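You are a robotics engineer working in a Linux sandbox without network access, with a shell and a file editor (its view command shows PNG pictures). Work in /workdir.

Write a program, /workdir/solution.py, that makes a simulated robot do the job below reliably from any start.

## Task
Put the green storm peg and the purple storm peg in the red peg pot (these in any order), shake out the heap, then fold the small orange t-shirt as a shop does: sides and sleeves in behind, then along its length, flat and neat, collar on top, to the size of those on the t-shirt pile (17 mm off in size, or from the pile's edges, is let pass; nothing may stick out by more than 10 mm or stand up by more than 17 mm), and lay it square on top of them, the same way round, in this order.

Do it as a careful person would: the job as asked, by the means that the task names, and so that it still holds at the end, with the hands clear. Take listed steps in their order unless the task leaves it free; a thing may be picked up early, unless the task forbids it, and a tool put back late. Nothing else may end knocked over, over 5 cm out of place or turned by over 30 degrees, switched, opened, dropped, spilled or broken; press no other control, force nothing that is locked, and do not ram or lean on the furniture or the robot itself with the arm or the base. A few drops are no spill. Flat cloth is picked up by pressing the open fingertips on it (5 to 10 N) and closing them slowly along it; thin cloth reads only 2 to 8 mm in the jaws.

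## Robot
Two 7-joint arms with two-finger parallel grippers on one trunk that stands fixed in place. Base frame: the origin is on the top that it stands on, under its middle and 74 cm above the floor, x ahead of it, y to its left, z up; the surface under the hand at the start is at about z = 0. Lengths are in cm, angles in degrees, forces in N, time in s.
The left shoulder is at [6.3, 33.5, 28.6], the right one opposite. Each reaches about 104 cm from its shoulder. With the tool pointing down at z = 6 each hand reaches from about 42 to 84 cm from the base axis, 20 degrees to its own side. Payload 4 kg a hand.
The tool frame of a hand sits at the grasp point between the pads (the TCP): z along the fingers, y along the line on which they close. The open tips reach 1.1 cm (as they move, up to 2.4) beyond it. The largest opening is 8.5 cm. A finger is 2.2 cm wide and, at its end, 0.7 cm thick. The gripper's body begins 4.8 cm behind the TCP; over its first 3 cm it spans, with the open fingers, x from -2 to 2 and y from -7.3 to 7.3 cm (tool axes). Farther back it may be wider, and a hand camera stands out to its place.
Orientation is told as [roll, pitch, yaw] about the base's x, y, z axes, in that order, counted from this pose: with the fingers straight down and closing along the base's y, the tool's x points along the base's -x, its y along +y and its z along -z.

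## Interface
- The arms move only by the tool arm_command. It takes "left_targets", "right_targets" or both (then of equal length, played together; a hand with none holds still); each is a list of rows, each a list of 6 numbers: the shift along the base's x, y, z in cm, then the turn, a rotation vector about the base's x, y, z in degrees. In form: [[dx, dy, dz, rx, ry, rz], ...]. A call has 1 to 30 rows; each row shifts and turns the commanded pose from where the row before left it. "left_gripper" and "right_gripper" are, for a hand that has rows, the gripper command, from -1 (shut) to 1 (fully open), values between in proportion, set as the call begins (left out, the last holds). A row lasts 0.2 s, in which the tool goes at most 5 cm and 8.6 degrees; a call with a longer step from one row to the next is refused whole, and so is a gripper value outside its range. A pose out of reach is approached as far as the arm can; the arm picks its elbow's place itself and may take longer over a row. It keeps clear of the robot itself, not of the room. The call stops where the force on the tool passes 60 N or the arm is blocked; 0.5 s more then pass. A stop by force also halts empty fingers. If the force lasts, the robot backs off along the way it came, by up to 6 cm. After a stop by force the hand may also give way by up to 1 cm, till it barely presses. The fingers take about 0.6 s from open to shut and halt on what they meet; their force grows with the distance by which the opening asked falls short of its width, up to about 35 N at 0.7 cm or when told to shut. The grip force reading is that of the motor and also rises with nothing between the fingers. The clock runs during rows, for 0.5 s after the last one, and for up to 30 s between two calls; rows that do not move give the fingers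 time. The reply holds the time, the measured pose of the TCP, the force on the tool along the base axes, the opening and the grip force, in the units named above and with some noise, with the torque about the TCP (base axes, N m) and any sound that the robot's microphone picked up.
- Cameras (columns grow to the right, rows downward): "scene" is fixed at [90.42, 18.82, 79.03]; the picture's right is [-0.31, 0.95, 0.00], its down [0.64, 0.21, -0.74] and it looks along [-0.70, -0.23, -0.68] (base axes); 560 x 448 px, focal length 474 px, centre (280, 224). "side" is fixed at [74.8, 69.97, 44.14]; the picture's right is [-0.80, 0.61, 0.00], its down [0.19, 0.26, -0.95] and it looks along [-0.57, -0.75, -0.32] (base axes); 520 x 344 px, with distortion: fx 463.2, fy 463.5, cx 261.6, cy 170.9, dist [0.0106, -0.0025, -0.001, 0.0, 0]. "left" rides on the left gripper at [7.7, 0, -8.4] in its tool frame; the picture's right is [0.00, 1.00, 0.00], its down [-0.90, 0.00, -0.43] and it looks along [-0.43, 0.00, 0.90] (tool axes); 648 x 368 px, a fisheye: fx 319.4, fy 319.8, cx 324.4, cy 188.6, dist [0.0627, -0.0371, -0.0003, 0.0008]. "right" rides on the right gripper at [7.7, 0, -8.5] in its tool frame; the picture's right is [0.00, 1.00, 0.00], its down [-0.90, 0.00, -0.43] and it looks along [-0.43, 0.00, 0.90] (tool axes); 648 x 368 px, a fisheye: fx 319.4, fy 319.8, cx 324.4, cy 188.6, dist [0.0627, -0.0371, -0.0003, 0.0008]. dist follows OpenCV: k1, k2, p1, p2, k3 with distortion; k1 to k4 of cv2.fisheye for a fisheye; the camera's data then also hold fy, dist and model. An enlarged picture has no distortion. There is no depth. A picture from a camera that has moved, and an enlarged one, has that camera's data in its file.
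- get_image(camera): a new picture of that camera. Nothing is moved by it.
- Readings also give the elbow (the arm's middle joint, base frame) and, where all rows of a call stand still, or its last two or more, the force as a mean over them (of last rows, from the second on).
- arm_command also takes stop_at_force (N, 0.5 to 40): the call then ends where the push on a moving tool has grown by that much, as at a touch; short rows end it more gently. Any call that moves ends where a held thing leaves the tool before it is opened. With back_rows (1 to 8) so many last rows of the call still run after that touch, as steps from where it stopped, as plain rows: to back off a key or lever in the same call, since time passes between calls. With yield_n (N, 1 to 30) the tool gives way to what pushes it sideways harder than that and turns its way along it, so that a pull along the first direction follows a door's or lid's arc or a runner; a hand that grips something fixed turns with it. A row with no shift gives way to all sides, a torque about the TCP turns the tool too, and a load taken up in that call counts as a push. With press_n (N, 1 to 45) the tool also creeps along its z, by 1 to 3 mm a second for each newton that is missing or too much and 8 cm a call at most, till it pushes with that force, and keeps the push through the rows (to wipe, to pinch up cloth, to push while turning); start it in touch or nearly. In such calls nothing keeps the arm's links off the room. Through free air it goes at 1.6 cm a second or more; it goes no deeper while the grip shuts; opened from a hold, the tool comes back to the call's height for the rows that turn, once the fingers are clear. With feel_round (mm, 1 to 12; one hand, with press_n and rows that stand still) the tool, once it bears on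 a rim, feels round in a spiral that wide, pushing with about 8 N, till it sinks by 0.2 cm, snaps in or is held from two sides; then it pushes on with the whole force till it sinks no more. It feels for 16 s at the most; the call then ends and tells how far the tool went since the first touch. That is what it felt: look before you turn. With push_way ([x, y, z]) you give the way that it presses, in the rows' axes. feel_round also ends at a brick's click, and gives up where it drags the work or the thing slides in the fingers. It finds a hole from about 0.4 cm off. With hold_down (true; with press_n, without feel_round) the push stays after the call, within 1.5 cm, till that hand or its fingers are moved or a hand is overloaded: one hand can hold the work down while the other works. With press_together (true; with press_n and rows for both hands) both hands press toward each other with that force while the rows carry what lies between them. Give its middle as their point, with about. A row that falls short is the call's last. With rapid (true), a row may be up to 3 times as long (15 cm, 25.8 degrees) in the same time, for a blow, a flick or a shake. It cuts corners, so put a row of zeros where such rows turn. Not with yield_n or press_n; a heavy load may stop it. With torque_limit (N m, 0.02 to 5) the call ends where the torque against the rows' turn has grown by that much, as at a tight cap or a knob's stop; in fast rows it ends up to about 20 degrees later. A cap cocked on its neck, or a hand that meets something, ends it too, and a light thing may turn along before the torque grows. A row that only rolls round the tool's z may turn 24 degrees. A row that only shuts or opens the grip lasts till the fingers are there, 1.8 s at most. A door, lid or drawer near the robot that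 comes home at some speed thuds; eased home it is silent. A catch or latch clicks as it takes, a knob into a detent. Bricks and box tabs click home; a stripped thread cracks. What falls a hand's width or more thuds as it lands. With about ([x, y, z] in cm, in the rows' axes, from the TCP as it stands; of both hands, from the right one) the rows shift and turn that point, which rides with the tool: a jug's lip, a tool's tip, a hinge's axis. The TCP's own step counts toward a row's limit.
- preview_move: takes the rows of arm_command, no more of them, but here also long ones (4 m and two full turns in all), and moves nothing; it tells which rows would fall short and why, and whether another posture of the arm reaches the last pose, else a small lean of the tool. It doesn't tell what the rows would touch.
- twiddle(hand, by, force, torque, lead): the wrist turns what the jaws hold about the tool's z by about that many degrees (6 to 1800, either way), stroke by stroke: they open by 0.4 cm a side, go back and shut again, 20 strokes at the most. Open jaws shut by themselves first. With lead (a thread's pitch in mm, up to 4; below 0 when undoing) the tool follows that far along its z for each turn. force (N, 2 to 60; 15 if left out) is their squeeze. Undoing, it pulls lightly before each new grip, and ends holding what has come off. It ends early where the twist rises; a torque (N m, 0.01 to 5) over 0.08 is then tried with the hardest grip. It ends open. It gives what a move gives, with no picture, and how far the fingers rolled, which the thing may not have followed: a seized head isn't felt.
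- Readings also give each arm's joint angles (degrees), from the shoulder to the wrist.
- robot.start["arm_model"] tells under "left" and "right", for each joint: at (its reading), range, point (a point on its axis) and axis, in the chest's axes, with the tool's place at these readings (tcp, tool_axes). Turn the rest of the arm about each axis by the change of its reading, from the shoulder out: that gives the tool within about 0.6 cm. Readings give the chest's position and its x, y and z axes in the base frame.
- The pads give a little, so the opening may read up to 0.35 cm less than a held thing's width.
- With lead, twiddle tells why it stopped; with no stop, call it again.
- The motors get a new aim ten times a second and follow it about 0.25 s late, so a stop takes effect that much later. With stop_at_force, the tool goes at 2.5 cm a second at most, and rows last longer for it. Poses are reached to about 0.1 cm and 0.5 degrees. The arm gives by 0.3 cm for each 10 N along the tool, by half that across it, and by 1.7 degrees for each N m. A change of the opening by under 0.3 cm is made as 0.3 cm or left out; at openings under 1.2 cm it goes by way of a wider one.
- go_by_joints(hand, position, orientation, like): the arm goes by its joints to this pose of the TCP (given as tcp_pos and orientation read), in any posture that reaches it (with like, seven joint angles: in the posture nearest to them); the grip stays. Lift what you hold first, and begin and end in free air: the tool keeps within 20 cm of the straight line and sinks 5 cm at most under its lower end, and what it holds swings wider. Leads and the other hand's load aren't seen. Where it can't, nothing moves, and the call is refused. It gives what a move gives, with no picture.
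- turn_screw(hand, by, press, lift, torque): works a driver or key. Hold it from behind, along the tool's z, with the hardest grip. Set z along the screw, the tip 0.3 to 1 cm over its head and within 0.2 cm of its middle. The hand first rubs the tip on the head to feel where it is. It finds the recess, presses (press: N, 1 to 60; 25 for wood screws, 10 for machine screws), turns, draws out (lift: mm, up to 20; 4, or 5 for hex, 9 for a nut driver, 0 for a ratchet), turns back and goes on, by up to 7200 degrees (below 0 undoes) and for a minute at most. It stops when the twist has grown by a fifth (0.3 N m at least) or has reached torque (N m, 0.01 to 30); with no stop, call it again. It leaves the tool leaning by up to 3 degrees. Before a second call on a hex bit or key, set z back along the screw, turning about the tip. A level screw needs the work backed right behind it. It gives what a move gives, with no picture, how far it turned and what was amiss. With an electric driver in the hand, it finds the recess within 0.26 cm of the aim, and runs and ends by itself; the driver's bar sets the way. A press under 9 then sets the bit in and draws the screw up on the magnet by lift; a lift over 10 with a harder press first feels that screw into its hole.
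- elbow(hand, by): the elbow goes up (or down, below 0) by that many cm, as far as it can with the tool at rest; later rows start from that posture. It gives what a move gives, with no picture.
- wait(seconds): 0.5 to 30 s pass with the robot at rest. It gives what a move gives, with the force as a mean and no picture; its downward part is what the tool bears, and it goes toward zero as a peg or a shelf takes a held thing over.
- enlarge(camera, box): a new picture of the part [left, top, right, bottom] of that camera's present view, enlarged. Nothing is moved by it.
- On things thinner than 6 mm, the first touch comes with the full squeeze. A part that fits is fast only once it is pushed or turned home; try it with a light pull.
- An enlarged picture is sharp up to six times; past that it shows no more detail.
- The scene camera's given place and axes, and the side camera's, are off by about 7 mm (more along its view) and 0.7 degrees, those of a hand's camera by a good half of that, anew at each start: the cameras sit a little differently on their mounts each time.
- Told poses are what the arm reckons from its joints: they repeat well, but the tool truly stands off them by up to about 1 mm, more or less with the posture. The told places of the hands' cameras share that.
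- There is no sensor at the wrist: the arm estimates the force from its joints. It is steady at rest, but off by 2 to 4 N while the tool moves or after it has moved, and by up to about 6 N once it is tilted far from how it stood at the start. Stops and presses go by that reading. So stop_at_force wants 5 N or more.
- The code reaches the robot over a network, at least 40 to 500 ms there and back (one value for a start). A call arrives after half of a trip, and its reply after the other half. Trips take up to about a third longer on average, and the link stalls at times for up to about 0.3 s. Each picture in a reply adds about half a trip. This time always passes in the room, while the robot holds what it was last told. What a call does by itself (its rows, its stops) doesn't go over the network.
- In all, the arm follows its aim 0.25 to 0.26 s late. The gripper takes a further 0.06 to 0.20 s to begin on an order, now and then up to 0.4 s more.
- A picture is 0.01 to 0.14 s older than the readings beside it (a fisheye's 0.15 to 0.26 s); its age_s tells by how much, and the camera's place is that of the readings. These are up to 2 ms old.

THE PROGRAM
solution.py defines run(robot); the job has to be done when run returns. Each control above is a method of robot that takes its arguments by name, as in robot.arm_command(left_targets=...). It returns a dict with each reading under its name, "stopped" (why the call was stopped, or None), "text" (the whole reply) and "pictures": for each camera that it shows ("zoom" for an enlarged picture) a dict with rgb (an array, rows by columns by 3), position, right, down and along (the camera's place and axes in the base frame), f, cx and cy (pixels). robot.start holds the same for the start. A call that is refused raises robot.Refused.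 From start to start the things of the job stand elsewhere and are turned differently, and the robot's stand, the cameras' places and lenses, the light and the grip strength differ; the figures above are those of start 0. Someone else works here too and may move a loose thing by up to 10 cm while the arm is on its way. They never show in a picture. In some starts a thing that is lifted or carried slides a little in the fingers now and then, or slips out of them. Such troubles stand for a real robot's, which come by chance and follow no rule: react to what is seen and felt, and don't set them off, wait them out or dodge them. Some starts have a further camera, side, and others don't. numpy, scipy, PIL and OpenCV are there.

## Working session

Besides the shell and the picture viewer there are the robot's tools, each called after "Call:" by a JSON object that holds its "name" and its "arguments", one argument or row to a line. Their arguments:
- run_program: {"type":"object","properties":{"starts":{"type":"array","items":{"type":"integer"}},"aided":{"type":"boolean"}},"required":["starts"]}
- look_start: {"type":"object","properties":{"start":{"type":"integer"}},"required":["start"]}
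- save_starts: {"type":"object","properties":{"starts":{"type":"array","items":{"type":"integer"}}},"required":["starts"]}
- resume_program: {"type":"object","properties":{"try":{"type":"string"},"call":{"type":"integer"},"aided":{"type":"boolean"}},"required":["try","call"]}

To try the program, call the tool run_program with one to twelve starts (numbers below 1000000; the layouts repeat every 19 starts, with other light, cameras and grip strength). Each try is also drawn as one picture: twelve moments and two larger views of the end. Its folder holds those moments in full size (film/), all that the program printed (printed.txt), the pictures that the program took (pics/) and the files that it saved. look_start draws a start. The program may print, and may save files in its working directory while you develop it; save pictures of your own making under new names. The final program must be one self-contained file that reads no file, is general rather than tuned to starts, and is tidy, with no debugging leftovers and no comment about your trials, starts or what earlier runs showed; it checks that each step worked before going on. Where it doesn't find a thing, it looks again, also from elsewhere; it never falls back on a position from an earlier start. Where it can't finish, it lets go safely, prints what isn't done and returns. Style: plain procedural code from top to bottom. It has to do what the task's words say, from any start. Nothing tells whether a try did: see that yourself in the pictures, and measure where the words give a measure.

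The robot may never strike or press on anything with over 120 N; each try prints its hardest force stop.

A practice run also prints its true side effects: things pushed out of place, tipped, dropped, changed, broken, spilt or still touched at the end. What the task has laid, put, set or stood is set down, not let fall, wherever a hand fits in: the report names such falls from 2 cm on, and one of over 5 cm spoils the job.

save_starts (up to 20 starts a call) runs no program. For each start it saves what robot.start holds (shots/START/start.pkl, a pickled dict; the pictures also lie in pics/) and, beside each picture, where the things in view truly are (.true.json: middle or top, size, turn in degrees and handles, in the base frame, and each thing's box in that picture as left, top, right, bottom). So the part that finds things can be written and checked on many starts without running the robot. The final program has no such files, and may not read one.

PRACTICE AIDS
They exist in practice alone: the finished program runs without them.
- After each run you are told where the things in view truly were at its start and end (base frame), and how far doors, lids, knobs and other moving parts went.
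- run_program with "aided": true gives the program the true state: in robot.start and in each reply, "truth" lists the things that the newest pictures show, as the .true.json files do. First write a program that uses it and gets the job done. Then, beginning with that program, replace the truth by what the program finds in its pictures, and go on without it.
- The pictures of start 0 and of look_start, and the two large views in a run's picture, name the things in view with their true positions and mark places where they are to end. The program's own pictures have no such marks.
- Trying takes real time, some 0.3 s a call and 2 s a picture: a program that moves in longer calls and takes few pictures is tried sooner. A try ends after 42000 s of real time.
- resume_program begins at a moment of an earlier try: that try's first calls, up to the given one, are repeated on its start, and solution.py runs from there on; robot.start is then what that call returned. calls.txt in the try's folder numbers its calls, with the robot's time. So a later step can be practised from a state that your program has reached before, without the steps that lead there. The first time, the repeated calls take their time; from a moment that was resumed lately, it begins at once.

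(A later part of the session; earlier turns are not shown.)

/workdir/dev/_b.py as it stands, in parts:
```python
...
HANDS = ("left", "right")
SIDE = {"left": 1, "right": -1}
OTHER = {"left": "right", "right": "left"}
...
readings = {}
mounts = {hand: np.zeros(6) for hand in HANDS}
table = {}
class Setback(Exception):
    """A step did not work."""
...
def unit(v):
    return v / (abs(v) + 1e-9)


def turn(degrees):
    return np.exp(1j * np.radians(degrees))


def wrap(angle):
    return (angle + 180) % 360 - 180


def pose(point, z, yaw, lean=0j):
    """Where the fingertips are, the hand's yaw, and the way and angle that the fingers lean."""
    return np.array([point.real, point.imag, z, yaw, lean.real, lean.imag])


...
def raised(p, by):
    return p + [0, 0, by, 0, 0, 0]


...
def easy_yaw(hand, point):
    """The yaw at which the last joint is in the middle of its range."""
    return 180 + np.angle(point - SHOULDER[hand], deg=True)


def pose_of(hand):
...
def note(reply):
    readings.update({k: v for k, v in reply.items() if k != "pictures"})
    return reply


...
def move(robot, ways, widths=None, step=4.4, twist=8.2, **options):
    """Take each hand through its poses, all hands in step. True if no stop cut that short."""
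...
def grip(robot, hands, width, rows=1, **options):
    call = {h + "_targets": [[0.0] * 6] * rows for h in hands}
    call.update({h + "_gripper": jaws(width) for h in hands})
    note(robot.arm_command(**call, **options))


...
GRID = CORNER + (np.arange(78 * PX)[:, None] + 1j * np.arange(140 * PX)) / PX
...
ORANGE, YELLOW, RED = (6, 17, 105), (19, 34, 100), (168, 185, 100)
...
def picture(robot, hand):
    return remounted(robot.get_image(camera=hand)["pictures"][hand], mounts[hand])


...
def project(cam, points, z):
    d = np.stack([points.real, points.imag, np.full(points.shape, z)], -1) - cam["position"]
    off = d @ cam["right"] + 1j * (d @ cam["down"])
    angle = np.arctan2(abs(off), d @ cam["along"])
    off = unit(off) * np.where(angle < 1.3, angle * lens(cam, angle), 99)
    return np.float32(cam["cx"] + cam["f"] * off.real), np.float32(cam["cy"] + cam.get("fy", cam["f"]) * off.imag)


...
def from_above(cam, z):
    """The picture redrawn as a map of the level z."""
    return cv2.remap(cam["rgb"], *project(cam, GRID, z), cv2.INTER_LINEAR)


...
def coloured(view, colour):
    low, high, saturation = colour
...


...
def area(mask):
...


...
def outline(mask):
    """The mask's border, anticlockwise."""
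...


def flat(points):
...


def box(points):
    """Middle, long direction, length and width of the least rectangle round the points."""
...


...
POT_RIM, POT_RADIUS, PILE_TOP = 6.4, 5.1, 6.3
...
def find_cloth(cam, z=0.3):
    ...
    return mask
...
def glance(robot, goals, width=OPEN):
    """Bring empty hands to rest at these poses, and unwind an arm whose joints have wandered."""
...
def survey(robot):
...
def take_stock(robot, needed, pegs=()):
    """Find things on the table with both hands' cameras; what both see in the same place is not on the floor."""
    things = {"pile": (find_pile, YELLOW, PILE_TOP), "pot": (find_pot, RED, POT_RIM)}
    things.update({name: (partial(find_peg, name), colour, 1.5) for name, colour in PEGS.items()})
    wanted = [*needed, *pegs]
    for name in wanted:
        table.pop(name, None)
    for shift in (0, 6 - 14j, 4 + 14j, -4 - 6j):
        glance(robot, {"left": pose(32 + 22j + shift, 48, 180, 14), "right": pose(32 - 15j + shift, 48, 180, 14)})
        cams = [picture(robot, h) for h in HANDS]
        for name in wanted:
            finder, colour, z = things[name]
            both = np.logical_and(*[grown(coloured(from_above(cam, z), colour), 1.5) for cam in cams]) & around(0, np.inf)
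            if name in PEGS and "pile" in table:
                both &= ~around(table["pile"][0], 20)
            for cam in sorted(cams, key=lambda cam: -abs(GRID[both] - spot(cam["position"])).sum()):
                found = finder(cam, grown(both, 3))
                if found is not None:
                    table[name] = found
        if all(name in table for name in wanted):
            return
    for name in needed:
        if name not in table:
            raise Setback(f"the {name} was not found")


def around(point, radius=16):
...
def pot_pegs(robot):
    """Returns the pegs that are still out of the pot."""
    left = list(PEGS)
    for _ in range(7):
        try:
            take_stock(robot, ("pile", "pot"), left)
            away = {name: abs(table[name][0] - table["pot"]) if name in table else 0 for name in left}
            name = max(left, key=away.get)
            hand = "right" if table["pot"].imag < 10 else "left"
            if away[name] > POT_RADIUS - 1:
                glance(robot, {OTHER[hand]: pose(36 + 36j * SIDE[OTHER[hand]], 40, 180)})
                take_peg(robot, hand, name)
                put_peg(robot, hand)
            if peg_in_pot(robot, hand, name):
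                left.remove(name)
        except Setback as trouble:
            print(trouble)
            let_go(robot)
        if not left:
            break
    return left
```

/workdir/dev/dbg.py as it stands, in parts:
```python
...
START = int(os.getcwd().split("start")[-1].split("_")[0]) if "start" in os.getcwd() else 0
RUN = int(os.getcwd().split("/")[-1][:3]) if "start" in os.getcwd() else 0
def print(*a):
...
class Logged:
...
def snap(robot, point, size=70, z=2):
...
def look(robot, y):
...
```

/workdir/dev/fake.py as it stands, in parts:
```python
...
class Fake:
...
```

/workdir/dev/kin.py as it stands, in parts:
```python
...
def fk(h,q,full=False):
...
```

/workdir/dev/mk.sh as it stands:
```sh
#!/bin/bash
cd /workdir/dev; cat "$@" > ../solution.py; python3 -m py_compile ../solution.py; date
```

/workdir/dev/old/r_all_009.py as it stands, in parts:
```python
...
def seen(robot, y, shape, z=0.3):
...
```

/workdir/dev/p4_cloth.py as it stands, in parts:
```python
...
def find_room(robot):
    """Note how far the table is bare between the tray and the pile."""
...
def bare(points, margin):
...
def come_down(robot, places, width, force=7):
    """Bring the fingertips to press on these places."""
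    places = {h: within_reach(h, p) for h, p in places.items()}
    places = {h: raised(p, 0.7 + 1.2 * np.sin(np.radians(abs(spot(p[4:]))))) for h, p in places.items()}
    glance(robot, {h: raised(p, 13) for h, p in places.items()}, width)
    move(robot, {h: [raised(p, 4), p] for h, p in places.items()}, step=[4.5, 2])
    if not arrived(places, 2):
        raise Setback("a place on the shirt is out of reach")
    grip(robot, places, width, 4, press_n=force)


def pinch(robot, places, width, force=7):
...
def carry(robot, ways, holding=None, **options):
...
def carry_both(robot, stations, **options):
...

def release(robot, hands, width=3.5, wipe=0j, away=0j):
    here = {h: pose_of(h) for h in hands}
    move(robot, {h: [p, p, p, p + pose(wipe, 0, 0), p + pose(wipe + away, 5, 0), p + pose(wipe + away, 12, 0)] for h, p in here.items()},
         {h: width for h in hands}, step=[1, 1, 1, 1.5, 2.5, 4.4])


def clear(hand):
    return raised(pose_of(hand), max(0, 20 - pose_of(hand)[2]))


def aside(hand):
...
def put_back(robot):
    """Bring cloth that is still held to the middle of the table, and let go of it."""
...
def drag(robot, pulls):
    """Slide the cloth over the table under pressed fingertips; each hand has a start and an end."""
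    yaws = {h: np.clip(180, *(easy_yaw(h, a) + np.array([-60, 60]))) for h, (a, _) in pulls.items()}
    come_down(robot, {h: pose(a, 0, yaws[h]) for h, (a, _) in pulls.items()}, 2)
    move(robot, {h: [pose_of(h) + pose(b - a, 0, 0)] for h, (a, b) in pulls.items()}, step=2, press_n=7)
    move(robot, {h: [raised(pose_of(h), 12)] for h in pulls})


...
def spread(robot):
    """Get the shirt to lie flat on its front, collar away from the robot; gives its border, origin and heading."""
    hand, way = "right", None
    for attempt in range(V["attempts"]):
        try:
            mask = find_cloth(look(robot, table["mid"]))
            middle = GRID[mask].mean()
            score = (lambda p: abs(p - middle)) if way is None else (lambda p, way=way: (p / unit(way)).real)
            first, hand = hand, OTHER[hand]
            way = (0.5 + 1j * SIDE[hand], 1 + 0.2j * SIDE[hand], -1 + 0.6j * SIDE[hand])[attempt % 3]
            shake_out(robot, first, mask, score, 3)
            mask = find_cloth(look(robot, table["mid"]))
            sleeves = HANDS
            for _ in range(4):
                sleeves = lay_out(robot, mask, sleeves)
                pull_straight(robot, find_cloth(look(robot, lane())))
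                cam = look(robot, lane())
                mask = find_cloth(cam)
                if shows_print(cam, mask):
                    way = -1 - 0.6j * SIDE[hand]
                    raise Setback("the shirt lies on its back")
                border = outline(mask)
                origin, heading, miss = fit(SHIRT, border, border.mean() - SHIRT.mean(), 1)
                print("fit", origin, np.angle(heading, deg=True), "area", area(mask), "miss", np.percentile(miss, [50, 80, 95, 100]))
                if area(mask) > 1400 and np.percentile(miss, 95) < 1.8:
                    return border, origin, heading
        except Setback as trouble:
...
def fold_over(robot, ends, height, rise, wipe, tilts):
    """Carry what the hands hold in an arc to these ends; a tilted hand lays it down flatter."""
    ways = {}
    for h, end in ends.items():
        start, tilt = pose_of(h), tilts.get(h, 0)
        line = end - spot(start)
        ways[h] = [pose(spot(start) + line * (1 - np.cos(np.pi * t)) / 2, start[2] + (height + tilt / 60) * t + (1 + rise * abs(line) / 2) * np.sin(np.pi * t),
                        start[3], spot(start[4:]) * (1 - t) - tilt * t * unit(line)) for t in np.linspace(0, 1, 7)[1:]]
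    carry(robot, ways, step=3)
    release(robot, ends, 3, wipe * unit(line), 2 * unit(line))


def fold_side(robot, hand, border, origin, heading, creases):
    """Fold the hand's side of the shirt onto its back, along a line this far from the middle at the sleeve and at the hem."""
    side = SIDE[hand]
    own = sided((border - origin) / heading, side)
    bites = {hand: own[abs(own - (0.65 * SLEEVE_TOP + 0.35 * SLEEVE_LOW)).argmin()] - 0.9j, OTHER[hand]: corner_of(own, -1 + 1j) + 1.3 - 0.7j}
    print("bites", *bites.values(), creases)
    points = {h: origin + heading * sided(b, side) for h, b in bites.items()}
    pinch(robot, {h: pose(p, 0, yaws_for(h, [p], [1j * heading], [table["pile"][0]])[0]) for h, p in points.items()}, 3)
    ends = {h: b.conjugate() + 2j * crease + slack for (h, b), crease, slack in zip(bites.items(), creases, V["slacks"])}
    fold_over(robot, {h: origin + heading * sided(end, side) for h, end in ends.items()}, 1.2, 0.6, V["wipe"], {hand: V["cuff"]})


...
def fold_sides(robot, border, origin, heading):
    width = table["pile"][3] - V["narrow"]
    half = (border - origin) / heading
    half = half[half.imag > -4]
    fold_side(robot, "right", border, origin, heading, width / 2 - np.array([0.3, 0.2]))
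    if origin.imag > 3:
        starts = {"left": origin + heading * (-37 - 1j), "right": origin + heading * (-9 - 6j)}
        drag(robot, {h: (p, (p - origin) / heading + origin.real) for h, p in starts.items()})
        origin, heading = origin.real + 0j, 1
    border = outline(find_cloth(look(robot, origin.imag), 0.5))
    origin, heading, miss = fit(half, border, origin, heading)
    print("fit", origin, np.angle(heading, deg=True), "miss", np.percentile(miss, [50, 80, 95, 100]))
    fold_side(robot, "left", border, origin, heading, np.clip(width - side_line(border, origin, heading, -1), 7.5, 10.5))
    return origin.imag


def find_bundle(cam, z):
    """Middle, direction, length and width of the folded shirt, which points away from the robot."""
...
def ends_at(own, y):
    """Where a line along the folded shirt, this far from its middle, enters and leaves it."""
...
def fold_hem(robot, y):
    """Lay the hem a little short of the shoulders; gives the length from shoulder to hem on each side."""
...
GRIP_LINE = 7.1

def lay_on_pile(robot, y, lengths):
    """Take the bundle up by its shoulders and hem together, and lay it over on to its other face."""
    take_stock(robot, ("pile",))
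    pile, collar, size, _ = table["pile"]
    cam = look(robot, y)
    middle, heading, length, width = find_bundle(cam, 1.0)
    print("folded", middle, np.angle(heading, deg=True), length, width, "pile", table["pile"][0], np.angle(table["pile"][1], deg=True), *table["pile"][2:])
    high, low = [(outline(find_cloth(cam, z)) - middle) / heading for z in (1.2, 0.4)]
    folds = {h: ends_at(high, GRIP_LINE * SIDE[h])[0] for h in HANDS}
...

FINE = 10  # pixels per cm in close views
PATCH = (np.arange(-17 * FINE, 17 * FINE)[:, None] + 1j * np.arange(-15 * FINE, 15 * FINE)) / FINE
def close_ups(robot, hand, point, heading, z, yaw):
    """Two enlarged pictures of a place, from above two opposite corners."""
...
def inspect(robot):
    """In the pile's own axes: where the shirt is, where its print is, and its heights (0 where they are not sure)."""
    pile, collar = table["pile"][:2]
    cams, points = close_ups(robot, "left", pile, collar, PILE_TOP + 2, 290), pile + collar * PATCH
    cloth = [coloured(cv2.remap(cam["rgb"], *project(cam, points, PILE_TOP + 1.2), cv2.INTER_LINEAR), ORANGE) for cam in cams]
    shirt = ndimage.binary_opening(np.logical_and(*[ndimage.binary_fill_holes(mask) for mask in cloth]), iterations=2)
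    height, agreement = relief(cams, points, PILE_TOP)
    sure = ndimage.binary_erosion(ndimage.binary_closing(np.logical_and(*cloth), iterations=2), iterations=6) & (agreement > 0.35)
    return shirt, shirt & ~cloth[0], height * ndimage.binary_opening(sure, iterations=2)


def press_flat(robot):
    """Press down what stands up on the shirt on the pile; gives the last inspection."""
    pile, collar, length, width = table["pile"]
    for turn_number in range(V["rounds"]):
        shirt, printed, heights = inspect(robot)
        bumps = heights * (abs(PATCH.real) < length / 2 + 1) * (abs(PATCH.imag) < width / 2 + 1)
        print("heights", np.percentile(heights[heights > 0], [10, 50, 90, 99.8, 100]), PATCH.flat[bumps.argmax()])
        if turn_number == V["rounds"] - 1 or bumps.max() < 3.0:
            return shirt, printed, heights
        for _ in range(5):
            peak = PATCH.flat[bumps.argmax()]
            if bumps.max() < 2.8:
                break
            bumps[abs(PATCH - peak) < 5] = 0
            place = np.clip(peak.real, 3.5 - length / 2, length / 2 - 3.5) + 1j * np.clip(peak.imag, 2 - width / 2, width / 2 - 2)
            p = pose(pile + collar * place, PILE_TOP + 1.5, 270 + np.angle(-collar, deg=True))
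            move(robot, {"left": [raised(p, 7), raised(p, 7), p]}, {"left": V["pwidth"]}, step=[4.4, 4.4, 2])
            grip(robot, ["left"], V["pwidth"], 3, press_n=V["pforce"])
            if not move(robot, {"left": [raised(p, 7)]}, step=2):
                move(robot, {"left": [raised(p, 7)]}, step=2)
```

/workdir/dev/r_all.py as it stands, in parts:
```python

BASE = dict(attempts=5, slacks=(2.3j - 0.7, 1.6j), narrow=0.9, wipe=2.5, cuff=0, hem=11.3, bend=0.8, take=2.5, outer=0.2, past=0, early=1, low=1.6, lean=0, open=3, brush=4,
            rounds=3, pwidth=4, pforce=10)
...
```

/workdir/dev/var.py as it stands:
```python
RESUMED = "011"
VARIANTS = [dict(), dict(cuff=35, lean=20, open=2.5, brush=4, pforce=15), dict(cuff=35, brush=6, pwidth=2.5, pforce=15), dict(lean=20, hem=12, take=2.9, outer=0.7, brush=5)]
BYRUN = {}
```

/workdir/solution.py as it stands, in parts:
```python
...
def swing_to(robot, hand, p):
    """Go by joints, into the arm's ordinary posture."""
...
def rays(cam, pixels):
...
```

```bash
cd /workdir/dev && mkdir -p old/r018 && cp p*.py r_all.py dbg.py old/r018/ && python3 - <<'E'
s=open('p3_pegs.py').read()
s=s.replace('''    wanted = [*needed, *pegs]
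    for name in wanted:
        table.pop(name, None)
''','''    wanted, seen = [*needed, *pegs], set()
    for name in pegs:
        table.pop(name, None)
''').replace('''                    table[name] = found
        if all(name in table for name in wanted):
            return
    for name in needed:
        if name not in table:
''','''                    table[name] = found
                    seen.add(name)
        if len(seen) == len(wanted):
            return
    for name in needed:
        if name not in seen:
''').replace('''        except Setback as trouble:
            print(trouble)
            let_go''','''        except (Setback, robot.Refused) as trouble:
            print("Trying again:", trouble)
            let_go''')
open('p3_pegs.py','w').write(s)

s=open('p4_cloth.py').read()
s=s.replace('''    grip(robot, places, width, 4, press_n=force)

''','''    for _ in range(4):
        grip(robot, places, width, 4, press_n=force)
        if all(readings[h + "_wrist_force"][2] > 0.6 * force for h in places):
            return

''')
s=s.replace('''def release(robot, hands, width=3.5, wipe=0j, away=0j):
    here = {h: pose_of(h) for h in hands}
    move(robot, {h: [p, p, p, p + pose(wipe, 0, 0), p + pose(wipe + away, 5, 0), p + pose(wipe + away, 12, 0)] for h, p in here.items()},
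         {h: width for h in hands}, step=[1, 1, 1, 1.5, 2.5, 4.4])


def clear(hand):
    return raised(pose_of(hand), max(0, 20 - pose_of(hand)[2]))
''','''def clear(hand, z=20):
    return raised(pose_of(hand), max(0, z - pose_of(hand)[2]))


def lift(robot, hands, z):
    """Raise empty hands; the call may end early where the fingers leave the cloth."""
    for _ in range(3):
        if all(pose_of(h)[2] > z - 1 for h in hands) or move(robot, {h: [clear(h, z)] for h in hands}, step=3):
            return


def release(robot, hands, width=3.5, wipe=0j, away=0j):
    """Open the jaws, brush out the pleat that they held, and rise."""
    here = {h: pose_of(h) for h in hands}
    move(robot, {h: [p, p, p, p + pose(wipe, 0, 0), p + pose(wipe + away, 5, 0), p + pose(wipe + away, 12, 0)] for h, p in here.items()},
         {h: width for h in hands}, step=[1, 1, 1, 1.5, 2.5, 4.4])
    lift(robot, hands, min(p[2] for p in here.values()) + 12)
''')
s=s.replace('''    move(robot, {h: [raised(pose_of(h), 12)] for h in pulls})
''','''    lift(robot, pulls, 12)


def fetch(robot):
    """Bring the shirt to the bare middle of the table, if it lies on the pile or elsewhere."""
    pile = table["pile"][0]
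    glance(robot, {"left": pose(pile - 6 - 6j, 46, 180, 12), "right": aside("right")})
    cam = picture(robot, "left")
    z = PILE_TOP + 1.5 if area(coloured(from_above(cam, PILE_TOP + 1.5), ORANGE) & around(pile, 12)) > 100 else 1
    mask = find_cloth(cam, z)
    if bare(GRID[mask], 0).mean() < 0.7:
        point = GRID.flat[ndimage.distance_transform_edt(mask & around(0, np.inf) & ~around(table["pot"], POT_RADIUS + 2)).argmax()]
        hand = "left" if point.imag > table["mid"] else "right"
        glance(robot, {OTHER[hand]: aside(OTHER[hand])})
        pinch(robot, {hand: pose(point, z + 1, easy_yaw(hand, point))}, 4)
        carry(robot, {hand: [clear(hand, 45)]}, step=3)
        put_back(robot)
''')
s=s.replace('''        except Setback as trouble:
            print("SETBACK", trouble)
            put_back(robot)
    raise Setback("the shirt would not lie flat")''','''        except Setback as trouble:
            print("Trying again:", trouble)
            put_back(robot)
    raise Setback("the shirt would not lie flat")''').replace('range(V["attempts"])','range(4)')
s=s.replace('''    release(robot, ends, 3, wipe * unit(line), 2 * unit(line))
''','''    release(robot, ends, 3, wipe * unit(line), 2 * unit(line))
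    for h in tilts:
        move(robot, {h: [clear(h) * [1, 1, 1, 1, 0, 0]]})
''').replace('def fold_side(robot, hand, border, origin, heading, creases):','def fold_side(robot, hand, border, origin, heading, creases, tilts):').replace('V["wipe"], {hand: V["cuff"]})','2.5, tilts)')
s=s.replace('width / 2 - np.array([0.3, 0.2]))','width / 2 - np.array([0.5, 0.3]), {})').replace('-1), 7.5, 10.5))','-1), 7.5, 10.5), {"left": 35})')
s=s.replace('V["slacks"]','(2.3j - 0.7, 1.6j)').replace('V["narrow"]','0.9')
a=s.index('def lay_on_pile('); b=s.index('FINE = 10')
s=s[:a]+'''def find_hem(heights, side):
    """How far from the bundle's middle the hem's edge makes a step in its heights, on one side."""
    x, y = PATCH[:, 0].real, PATCH[0].imag * side
    steps = ndimage.gaussian_filter1d(np.clip(heights[:, (y > 1.5) & (y < 6)], 0.4, 2).mean(1), 0.4 * FINE, order=1)
    return x[np.where((x > 3) & (x < 10), steps, 0).argmin()]


def lay_on_pile(robot, y, lengths):
    """Take the bundle up by its shoulders and hem together, and lay it over on to its other face."""
    take_stock(robot, ("pile",))
    pile, collar, size, breadth = table["pile"]
    cam = look(robot, y)
    middle, heading, length, width = find_bundle(cam, 1.0)
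    print("folded", middle, np.angle(heading, deg=True), length, width, "pile", table["pile"][0], np.angle(table["pile"][1], deg=True), *table["pile"][2:])
    if abs(length - size - 1) > 2.5 or abs(width - breadth) > 2:
        raise Setback("the folded shirt is not of the pile's size")
    own = (outline(find_cloth(cam, 0.4)) - middle) / heading
    shoulders = {h: ends_at(own, GRIP_LINE * SIDE[h])[1] for h in HANDS}
    heights, _ = relief(close_ups(robot, "right", middle, heading, 2, 180), middle + heading * PATCH, 0)
    # The inner finger gathers the hem, and the outer one the shoulder that lies under it.
    inner = {h: find_hem(heights, SIDE[h]) - V["take"] for h in HANDS}
    bite = np.clip(np.mean([shoulders[h] - V["outer"] - inner[h] for h in HANDS]), 5, 7.5)
    bites = {h: inner[h] + bite / 2 for h in HANDS}
    print("ends", *shoulders.values(), "hem", *[v + V["take"] for v in inner.values()], "by lengths", *[2 * ends_at(own, GRIP_LINE * SIDE[h])[0] + lengths[h] - shoulders[h] for h in HANDS], "bite", bite, *bites.values())
    hang = np.mean([lengths[h] - (shoulders[h] - bites[h]) - V["take"] for h in HANDS]) / 2 - 1
    start = np.mean(list(bites.values()))

    def held(point, z, way, lying, lean=0):
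        return {h: pose(point + way * (lying * (bites[h] - start) + 1j * GRIP_LINE * SIDE[h]), z + (1 - abs(lying)) * (bites[h] - start),
                        270 + np.angle(way, deg=True), (lean + 15j * (h == "right")) * way) for h in HANDS}

    glance(robot, {"right": pose(36 - 12j, 30, 250), "left": pose(36 + 16j, 30, 230)})
    point, over = middle + heading * start, PILE_TOP + hang + 6
    pinch(robot, held(point, 0.6, heading, 1, -V["tilt"]), bite, V["force"])
    carry_both(robot, [held(point - 3 * heading, 9, heading, 0.8), held(point - 12 * heading, hang, heading, 0.3), held(point - 12 * heading, over, heading, 0)], step=3)
    snap(robot, point - 12 * heading, 40, 20)
    end = pile + collar * (hang - size / 2 + V["past"])
    far = end - collar * (hang + V["early"])
    lean = np.clip(1.8 * ((end + collar * (6 + 1j * GRIP_LINE)).real - 21), -20, V["lean"])  # keeps the right wrist off the left arm
    print("hang", hang, "end", end, "lean", lean)
    carry_both(robot, [held(far, over, -collar, 0), held(far, over - 5, -collar, 0)], step=3)
    carry_both(robot, [held(end - 10 * collar, PILE_TOP + 12.5, -collar, -0.5), held(end - 3 * collar, PILE_TOP + 5, -collar, -0.9, lean / 2),
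                       held(end, PILE_TOP + V["low"], -collar, -1, lean)], step=2)
    release(robot, HANDS, 3, V["brush"] * collar, 2 * collar)
    move(robot, {h: [raised(pose_of(h), 10) + pose(-8 * collar, 0, 0)] for h in HANDS})
    glance(robot, {"right": pose(44, 35, 230)})


'''+s[b:]
a=s.index('def press_flat(')
s=s[:a]+'''def faults_of(shirt, printed, heights):
    """What is amiss with the shirt on the pile, with some of the allowance kept back."""
    length, width = table["pile"][2:]
    if shirt.sum() < 250 * FINE ** 2 or not heights.any():
        return ["the shirt is not on the pile"]
    x, y = PATCH[shirt].real, PATCH[shirt].imag
    beyond = np.array([x.max() - 0.4 - length / 2, -x.min() - length / 2, y.max() - width / 2, -y.min() - width / 2])
    _, heading, *_ = box(PATCH[shirt])
    skew = wrap(4 * np.angle(heading, deg=True)) / 4
    own = (PATCH[shirt] - complex(x.max() + x.min(), y.max() + y.min()) / 2) / turn(skew)

    def reaches(way, span):
        """How far the shirt reaches this way, for each cm along that edge."""
        along = own / way
        return np.array([along.real[abs(along.imag - at) < 0.5].max(initial=0) for at in span])

    edges = [reaches(way, np.arange(-reach, reach + 1)) for way, reach in ((1j, 9), (-1j, 9), (-1, 7))]
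    tips, neck = reaches(1, np.arange(-7, 8)).max(), np.median(reaches(1, np.arange(-2, 3)))
    top, level = np.percentile(heights[heights > 0], [99.7, 50])
    print("JUDGE beyond", beyond, "size", beyond.reshape(2, 2).sum(1), "skew", skew, "out", np.array([e.max() - np.median(e) for e in edges]), "notch", tips - neck,
          "collar", reaches(1, np.arange(-9, 10, 1.5)), "top", top, level, "print", printed.sum() / FINE ** 2, PATCH[printed].mean() if printed.any() else 0)
    checks = {"it is not of the pile's size": abs(beyond.reshape(2, 2).sum(1)).max() < 1.5,
              "it is not square on the pile": abs(beyond).max() < 1.5 and abs(skew) < 6,
              "something sticks out": max(edge.max() - np.median(edge) for edge in edges) < 0.9,
              "something stands up": top < min(level + 1.5, 3.7),
              "its front is not on top": printed.sum() > 10 * FINE ** 2}
    return [fault for fault, passed in checks.items() if not passed]


def press_flat(robot):
    """Press down what stands up on the shirt on the pile; gives what is then still amiss."""
    pile, collar, length, width = table["pile"]
    for presses in (5, 4, 3, 0):
        shirt, printed, heights = inspect(robot)
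        faults = faults_of(shirt, printed, heights)
        top, level = np.percentile(heights[heights > 0], [99.7, 50]) if heights.any() else (0, 0)
        if not presses or top < min(level + 1.0, 3.2) or top > 6:
            return faults
        for _ in range(presses):
            peak = PATCH.flat[heights.argmax()]
            if heights.max() < min(level + 0.5, 2.9):
                break
            heights[abs(PATCH - peak) < 5] = 0
            place = np.clip(peak.real, 3.5 - length / 2, length / 2 - 3.5) + 1j * np.clip(peak.imag, 2 - width / 2, width / 2 - 2)
            p = pose(pile + collar * place, PILE_TOP + 1.2, 270 + np.angle(-collar, deg=True))
            move(robot, {"left": [raised(p, 7), raised(p, 7), p]}, {"left": 3.5}, step=[4.4, 4.4, 2])
            grip(robot, ["left"], 3.5, 4, press_n=15)
            lift(robot, ["left"], PILE_TOP + 8)
'''
s=s.replace('''    height, agreement = relief(cams, points, PILE_TOP)
    sure = ndimage.binary_erosion(ndimage.binary_closing(np.logical_and(*cloth), iterations=2), iterations=6) & (agreement > 0.35)
    return shirt, shirt & ~cloth[0], height * ndimage.binary_opening(sure, iterations=2)''','''    heights, agreement = relief(cams, points, PILE_TOP)
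    sure = ndimage.binary_erosion(ndimage.binary_closing(np.logical_and(*cloth), iterations=2), iterations=6) & (agreement > 0.35)
    smooth = ndimage.maximum_filter(heights, 3) - ndimage.minimum_filter(heights, 3) < 0.8
    return shirt, shirt & ~cloth[0], heights * ndimage.binary_opening(sure & smooth, iterations=3)''')
open('p4_cloth.py','w').write(s)

open('r_all.py','w').write('''

BASE = dict(hem=10.6, take=2.7, outer=0.3, tilt=4, force=10, past=0.5, early=1, low=1.6, lean=0, brush=4, attempts=2)
V = dict(BASE, **(BYRUN[RUN] if RUN in BYRUN else VARIANTS[START // 19 % len(VARIANTS)]))


def shelve_shirt(robot):
    """Gives what is amiss at the end."""
    for attempt in range(V["attempts"]):
        try:
            if attempt:
                fetch(robot)
            find_room(robot)
            print("STATE", repr(table), repr({h: m.round(3).tolist() for h, m in mounts.items()}))
            y = fold_sides(robot, *spread(robot))
            lay_on_pile(robot, y, fold_hem(robot, y))
            faults = press_flat(robot)
        except (Setback, robot.Refused) as trouble:
            faults = [str(trouble)]
            put_back(robot)
        if not faults:
            break
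        print("The shirt is not right:", "; ".join(faults))
    return faults


def run(robot):
    robot = Logged(robot)
    note(robot.start)
    print(V)
    survey(robot)
    print("left out", pot_pegs(robot))
    print("END", shelve_shirt(robot))
''')
s=open('dbg.py').read()
s+='''_relief = relief
def relief(cams, points, base):
    z, q = _relief(cams, points, base)
    n = len([f for f in os.listdir(".") if f.startswith("rel_")])
    view = [cv2.remap(c["rgb"], *project(c, points, base + 1.2), cv2.INTER_LINEAR) for c in cams]
    np.savez_compressed(f"rel_{n:02d}.npz", z=z.astype(np.float16), q=q.astype(np.float16), view=np.array(view), base=base, t=readings["time_s"], pile=np.array(table["pile"]))
    return z, q
'''
open('dbg.py','w').write(s)
open('var.py','w').write('''RESUMED = "011"
VARIANTS = [dict(), dict(lean=15, brush=5, tilt=7), dict(hem=11.3, take=3, outer=0.8, brush=6, force=12)]
BYRUN = {}
''')
E
./mk.sh p1_arms.py p2_see.py p3_pegs.py p4_cloth.py dbg.py var.py r_all.py; cat p1_arms.py p2_see.py p3_pegs.py > _b.py; python3 -m pyflakes ../solution.py 2>/dev/null | head; ls ../shots/6 ../shots/6/pics 2>/dev/null; cat util.py t7.py; tail -8 fake.py
```

```text
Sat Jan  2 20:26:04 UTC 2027
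../shots/6:
pics
start.pkl

../shots/6/pics:
000_left.json
000_left.png
000_left.true.json
000_right.json
000_right.png
000_right.true.json
000_scene.json
000_scene.png
000_scene.true.json
000_side.json
000_side.png
000_side.true.json
import json, glob, os, pickle
from base0 import *
def load(f):
    c=json.load(open(f[:-4]+'.json'))
    c={k:(np.array(v) if isinstance(v,list) else v) for k,v in c.items()}
    c['rgb']=cv2.imread(f)[:,:,::-1].copy()
    return c
from _b import *
import json
def load(f):
    c=json.load(open(f[:-4]+'.json'))
    c={k:(np.array(v) if isinstance(v,list) else v) for k,v in c.items()}
    c['rgb']=cv2.imread(f)[:,:,::-1].copy()
    return c
if __name__=='__main__':
    for n in ('080','115'):
        cam=load(f'../runs/007_start4/pics/{n}_right.png')
        pot=find_pot(cam,abs(GRID-(22-31j))<16)
        hsv=cv2.cvtColor(from_above(cam,3),cv2.COLOR_RGB2HSV)[abs(GRID-pot)<4.6]
        print(pot,np.histogram(hsv[:,0],np.arange(0,185,5))[0])
                if e>max(.3,worst): worst=e; t=f'{h} short {e:.1f} at {np.round(p)} q {np.round(s.q[h])}\n'
            text+=t
        s.t+=n*.2+.7
        return s.reply(text)
    def get_image(s,camera):
        s.t+=.6
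        return {'stopped':None,'text':'','pictures':{camera:s.pics(camera)}}
    def wait(s,seconds): s.t+=seconds; return s.reply()
```

```bash
cd /workdir/dev && cat > f5.py <<'E'
"""dry run of the last steps on a synthetic scene"""
from fake import *
sys.path.insert(0,'/workdir'); import solution as S
from solution import *
if os.path.exists('log.txt'): os.remove('log.txt')
os.system('rm -f rel_*.npz')
S.snap=lambda *a:0
rng=np.random.default_rng(0); TEX=cv2.GaussianBlur(rng.normal(size=(1500,1500)).astype(np.float32),(0,0),1.2)
scene=[]
def rect(c,h,x0,x1,w): return lambda p:(((p-c)/h).real>x0)&(((p-c)/h).real<x1)&(abs(((p-c)/h).imag)<w)
O,Y,W=(200,100,50),(190,170,40),(240,235,200)
def render(cam,w,h):
    u,v=np.meshgrid(np.arange(w),np.arange(h)); R=rays(dict(cam,fy=cam.get('fy',cam['f'])),np.c_[u.ravel(),v.ravel()].astype(float)) if 'dist' in cam else np.c_[(u.ravel()-cam['cx'])/cam['f'],(v.ravel()-cam['cy'])/cam['f'],np.ones(u.size)]@np.array([cam['right'],cam['down'],cam['along']])
    im=np.zeros((u.size,3))
    for z,f,c in [(0,lambda p:p==p,(130,140,150))]+sorted(scene,key=lambda s:s[0]):
        t=(z-cam['position'][2])/np.minimum(R[:,2],-1e-3); p=cam['position'][0]+t*R[:,0]+1j*(cam['position'][1]+t*R[:,1]); m=f(p)
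        im[m]=np.array(c)*(1+0.2*TEX[(p[m].real*10).astype(int)%1500,(p[m].imag*10).astype(int)%1500])[:,None]
    return dict(cam,rgb=np.clip(im,0,255).astype(np.uint8).reshape(h,w,3))
def cam_of(hand):
    p,R=fk(hand,r.q[hand]); a=np.array([-.43,0,.9]); a/=np.linalg.norm(a)
    return dict(position=p+R@[7.7,0,-8.4],right=R@[0,1,0],down=R@np.cross(a,[0,1,0]),along=R@a,f=319.4,fy=319.8,cx=324,cy=188,dist=[.06,-.037,0,0])
def zoom(camera,box):
    c=cam_of(camera); a=rays(c,np.array([[324.,118.]]))[0]; d=np.cross(a,c['right'])
    return {'pictures':{'zoom':render(dict(position=c['position'],right=c['right'],down=d,along=a,f=850,cx=320,cy=320),640,640)}}
for pile,ang in ((28.4+48.6j,-177),(35.6+48.9j,160),(30.6+52.9j,-148)):
    r=Fake(6,lambda c:render(cam_of(c),648,368)); r.enlarge=zoom
    R=Logged(r); S.note(r.start); h=turn(ang); S.table.update(edge=55,mid=5,left=36,right=-20,pot=25-27j,pile=(pile,h,22.5,18.7))
    S.swing_to(R,"left", pose(40 + 35j, 38, 150)); S.swing_to(R,"right", pose(40 - 25j, 38, 210)); S.take_stock=lambda *a:0
    scene[:]=[(6,rect(pile,h,-11.3,11.3,9.4),Y),(.7,rect(54,1,-43.5,0,9.2),O)]
    L=S.fold_hem(R,0)
    scene[1:]=[(.5,rect(42,1,-11.5,11.5,9.4),O),(2.2,rect(42,1,-11.5,7,9.4),O)]
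    S.lay_on_pile(R,0,L)
    scene[1:]=[(8.2,rect(pile+.5,h,-11.2,11,9.4),O),(8.3,rect(pile,h,-10,-4,3),W),(9.9,rect(pile+5j*h,h,0,3,2),O)]
    S.print(S.press_flat(R)); S.fetch(R)
E
python3 f5.py; grep -v "glance\|press_flat/\(move\|grip\|lift\)\|close_ups\|picture" log.txt | sed 's/ F\[[^]]*\]//g; s/ q\[[^]]*\]//g; s/ real [0-9]*//' | cut -c1-230 | head -44; grep -c short log.txt; grep short log.txt | cut -c1-250 | head; grep "^hang" log.txt; rm -f rel_*.npz
```

```text
1 swing_to t 6   L[40,35,38,150,-0,-0.0] w8.5
2 swing_to t 12   R[40,-25,38,210,-0,0.0] w8.5
side 1 [9.1 9.1 9.3 9.3 9.3 9.3 9.1]
side -1 [9.1 9.1 9.3 9.3 9.3 9.3 9.1]
strip [9.2 9.3] [9.2 9.3] length 43.6 18.6 (-42.6+6.7j) (-42.6-6.7j) 43.8 43.8
6 fold_hem/pinch/come_down/move t 18.9   L[11.5,6.7,1,250,-0,0.0] w4.0 R[11.5,-6.7,1,110,-0,-0.0] w4.0
7 fold_hem/pinch/come_down/grip t 20.4   L[11.5,6.7,1,250,-0,0.0] w4.0 R[11.5,-6.7,1,110,-0,-0.0] w4.0
8 fold_hem/pinch/come_down/grip t 21.9   L[11.5,6.7,1,250,-0,0.0] w4.0 R[11.5,-6.7,1,110,-0,-0.0] w4.0
9 fold_hem/pinch/come_down/grip t 23.4   L[11.5,6.7,1,250,-0,0.0] w4.0 R[11.5,-6.7,1,110,-0,-0.0] w4.0
10 fold_hem/pinch/come_down/grip t 24.9   L[11.5,6.7,1,250,-0,0.0] w4.0 R[11.5,-6.7,1,110,-0,-0.0] w4.0
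11 fold_hem/pinch/grip t 26.0   L[11.5,6.7,1,250,-0,0.0] w0.3 R[11.5,-6.7,1,110,-0,-0.0] w0.3
12 fold_hem/fold_over/carry/move t 30.3   L[43.5,6.7,3,250,0,-0.0] w0.3 R[43.5,-6.7,3,110,0,0.0] w0.3
13 fold_over/release/release/move t 33.0   L[47.5,6.7,15,250,0,-0.0] w3.0 R[47.5,-6.7,15,110,0,0.0] w3.0
folded (41.9-0j) 0.0 23.2 19.4 pile (28.4+48.6j) -177.0 22.5 18.7
ends 11.6 11.6 hem 7.4 7.2 by lengths 9.0 9.0 bite 6.7 8.1 7.9
22 lay_on_pile/pinch/come_down/move t 44.8   L[49.9,7.1,1.4,270,-4,-0.0] w6.7 R[49.7,-7.1,1.6,270,-4,15.0] w6.7
23 lay_on_pile/pinch/come_down/grip t 46.3   L[49.9,7.1,1.4,270,-4,-0.0] w6.7 R[49.7,-7.1,1.6,270,-4,15.0] w6.7
24 lay_on_pile/pinch/come_down/grip t 47.8   L[49.9,7.1,1.4,270,-4,-0.0] w6.7 R[49.7,-7.1,1.6,270,-4,15.0] w6.7
25 lay_on_pile/pinch/come_down/grip t 49.3   L[49.9,7.1,1.4,270,-4,-0.0] w6.7 R[49.7,-7.1,1.6,270,-4,15.0] w6.7
26 lay_on_pile/pinch/come_down/grip t 50.8   L[49.9,7.1,1.4,270,-4,-0.0] w6.7 R[49.7,-7.1,1.6,270,-4,15.0] w6.7
27 lay_on_pile/pinch/grip t 51.9   L[49.9,7.1,1.4,270,-4,-0.0] w0.3 R[49.7,-7.1,1.6,270,-4,15.0] w0.3
28 lay_on_pile/carry_both/carry/move t 55.2   L[37.8,7.1,30.1,270,0,-0.0] w0.3 R[37.8,-7.1,29.9,270,0,15.0] w0.3
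hang 17.7 end (21.4+48.2j) lean -9.3
29 lay_on_pile/carry_both/carry/move t 59.7   L[39.8,56.3,25.1,273,0,0.0] w0.3 R[40.5,42.1,24.9,273,6.3,30.4] w0.3
30 lay_on_pile/carry_both/carry/move t 63.4   L[21,55.3,7.9,273,-9.3,-0.5] w0.3 R[21.9,41.1,7.9,273,-10.1,14.5] w0.3
31 lay_on_pile/release/release/move t 66.3   L[15,55,19.9,273,-9.3,-0.5] w3.0 R[15.9,40.8,19.9,273,-10,15.5] w3.0
32 lay_on_pile/move t 67.6   L[23,55.4,29.9,273,-9.3,-0.5] w3.0 R[23.9,41.2,29.9,273,-7.4,26.2] w3.0
JUDGE beyond [-1.2  0.6  0.2  0.1] size [-0.6  0.2] skew 0.0 out [0. 0. 0.] notch 0.0 collar [11.2 11.2 11.2 11.2 11.2 11.2 11.2 11.2 11.2 11.2 11.2 11.2 11.2] top 3.7 1.9 print 37.2 (-7.2-0.1j)
JUDGE beyond [-1.2  0.6  0.2  0.1] size [-0.6  0.2] skew 0.0 out [0. 0. 0.] notch 0.0 collar [11.2 11.2 11.2 11.2 11.2 11.2 11.2 11.2 11.2 11.2 11.2 11.2 11.2] top 3.7 1.9 print 37.2 (-7.2-0.1j)
JUDGE beyond [-1.2  0.6  0.2  0.1] size [-0.6  0.2] skew 0.0 out [0. 0. 0.] notch 0.0 collar [11.2 11.2 11.2 11.2 11.2 11.2 11.2 11.2 11.2 11.2 11.2 11.2 11.2] top 3.7 1.9 print 37.2 (-7.2-0.1j)
JUDGE beyond [-1.   0.6  0.2  0.1] size [-0.5  0.2] skew 0.0 out [0. 0. 0.] notch 0.1 collar [11.1 11.1 11.1 11.1 11.1 11.1 11.1 11.1 11.1 11.1 11.1 11.1 11.1] top 3.7 1.9 print 37.2 (-7.2-0.1j)
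['something stands up']
64 fetch/pinch/come_down/move t 115.2   L[27.8,48.6,9.5,215.6,-0,0.0] w4.0
65 fetch/pinch/come_down/grip t 116.7   L[27.8,48.6,9.5,215.6,-0,0.0] w4.0
66 fetch/pinch/come_down/grip t 118.2   L[27.8,48.6,9.5,215.6,-0,0.0] w4.0
67 fetch/pinch/come_down/grip t 119.7   L[27.8,48.6,9.5,215.6,-0,0.0] w4.0
68 fetch/pinch/come_down/grip t 121.2   L[27.8,48.6,9.5,215.6,-0,0.0] w4.0
69 fetch/pinch/grip t 122.3   L[27.8,48.6,9.5,215.6,-0,0.0] w0.3
70 fetch/carry/move t 125.4   L[27.8,48.6,45,215.6,-0,0.0] w0.3
71 fetch/put_back/move t 126.5   R[46,-37,36,180,0,0.0] w8.5
72 fetch/put_back/move t 131.4   L[33,14,5,215.6,-0,-0.0] w0.3
73 put_back/release/release/move t 133.9   L[33,14,17,215.6,0,-0.0] w3.5
1 swing_to t 6   L[40,35,38,150,-0,-0.0] w8.5
2 swing_to t 12   R[40,-25,38,210,-0,0.0] w8.5
0
hang 17.7 end (21.4+48.2j) lean -9.3
hang 17.7 end (29+51.3j) lean -0.0
hang 17.7 end (24.7+49.2j) lean 0.0
```

```bash
cd /workdir/dev; ls; wc -l *.py; cat mk.sh; ls /workdir/runs | tail -20
```

```text
_b.py
base.py
base0.py
dbg.py
e1.py
e2.py
e3.py
f1.py
f2.py
f3.py
f4.py
f5.py
fake.py
fin.py
kin.py
lg.py
log.txt
mk.sh
mont.py
old
p1_arms.py
p2_see.py
p3_pegs.py
p4_cloth.py
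r_all.py
r_pegs.py
r_probe.py
rel.py
res.py
sm.py
st.py
t1.py
t10.py
t11.py
t12.py
t2.py
t3.py
t4.py
t5.py
t6.py
t7.py
t8.py
t9.py
top0.py
tr.py
util.py
var.py
views.py
vis.py
vw.py
   585 _b.py
   145 base.py
   145 base0.py
    57 dbg.py
    26 e1.py
    56 e2.py
   127 e3.py
     5 f1.py
    29 f2.py
    18 f3.py
    16 f4.py
    34 f5.py
    42 fake.py
    23 fin.py
    44 kin.py
     9 lg.py
    17 mont.py
   170 p1_arms.py
   240 p2_see.py
   175 p3_pegs.py
   497 p4_cloth.py
    33 r_all.py
    17 r_pegs.py
    28 r_probe.py
    43 rel.py
    20 res.py
    12 sm.py
     3 st.py
     8 t1.py
     6 t10.py
    12 t11.py
    15 t12.py
    56 t2.py
     7 t3.py
    16 t4.py
    20 t5.py
    15 t6.py
    13 t7.py
    21 t8.py
    17 t9.py
    20 top0.py
    13 tr.py
     7 util.py
     3 var.py
    17 views.py
    43 vis.py
    28 vw.py
  2953 total
#!/bin/bash
cd /workdir/dev; cat "$@" > ../solution.py; python3 -m py_compile ../solution.py; date
011_start280
011_start303
012_start237
013_start237
014_start237
015_start237
016_start237
017_start237
018_start324
018_start344
018_start364
018_start384
018_start404
018_start424
018_start444
018_start464
018_start485
018_start505
018_start525
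018_start547
```

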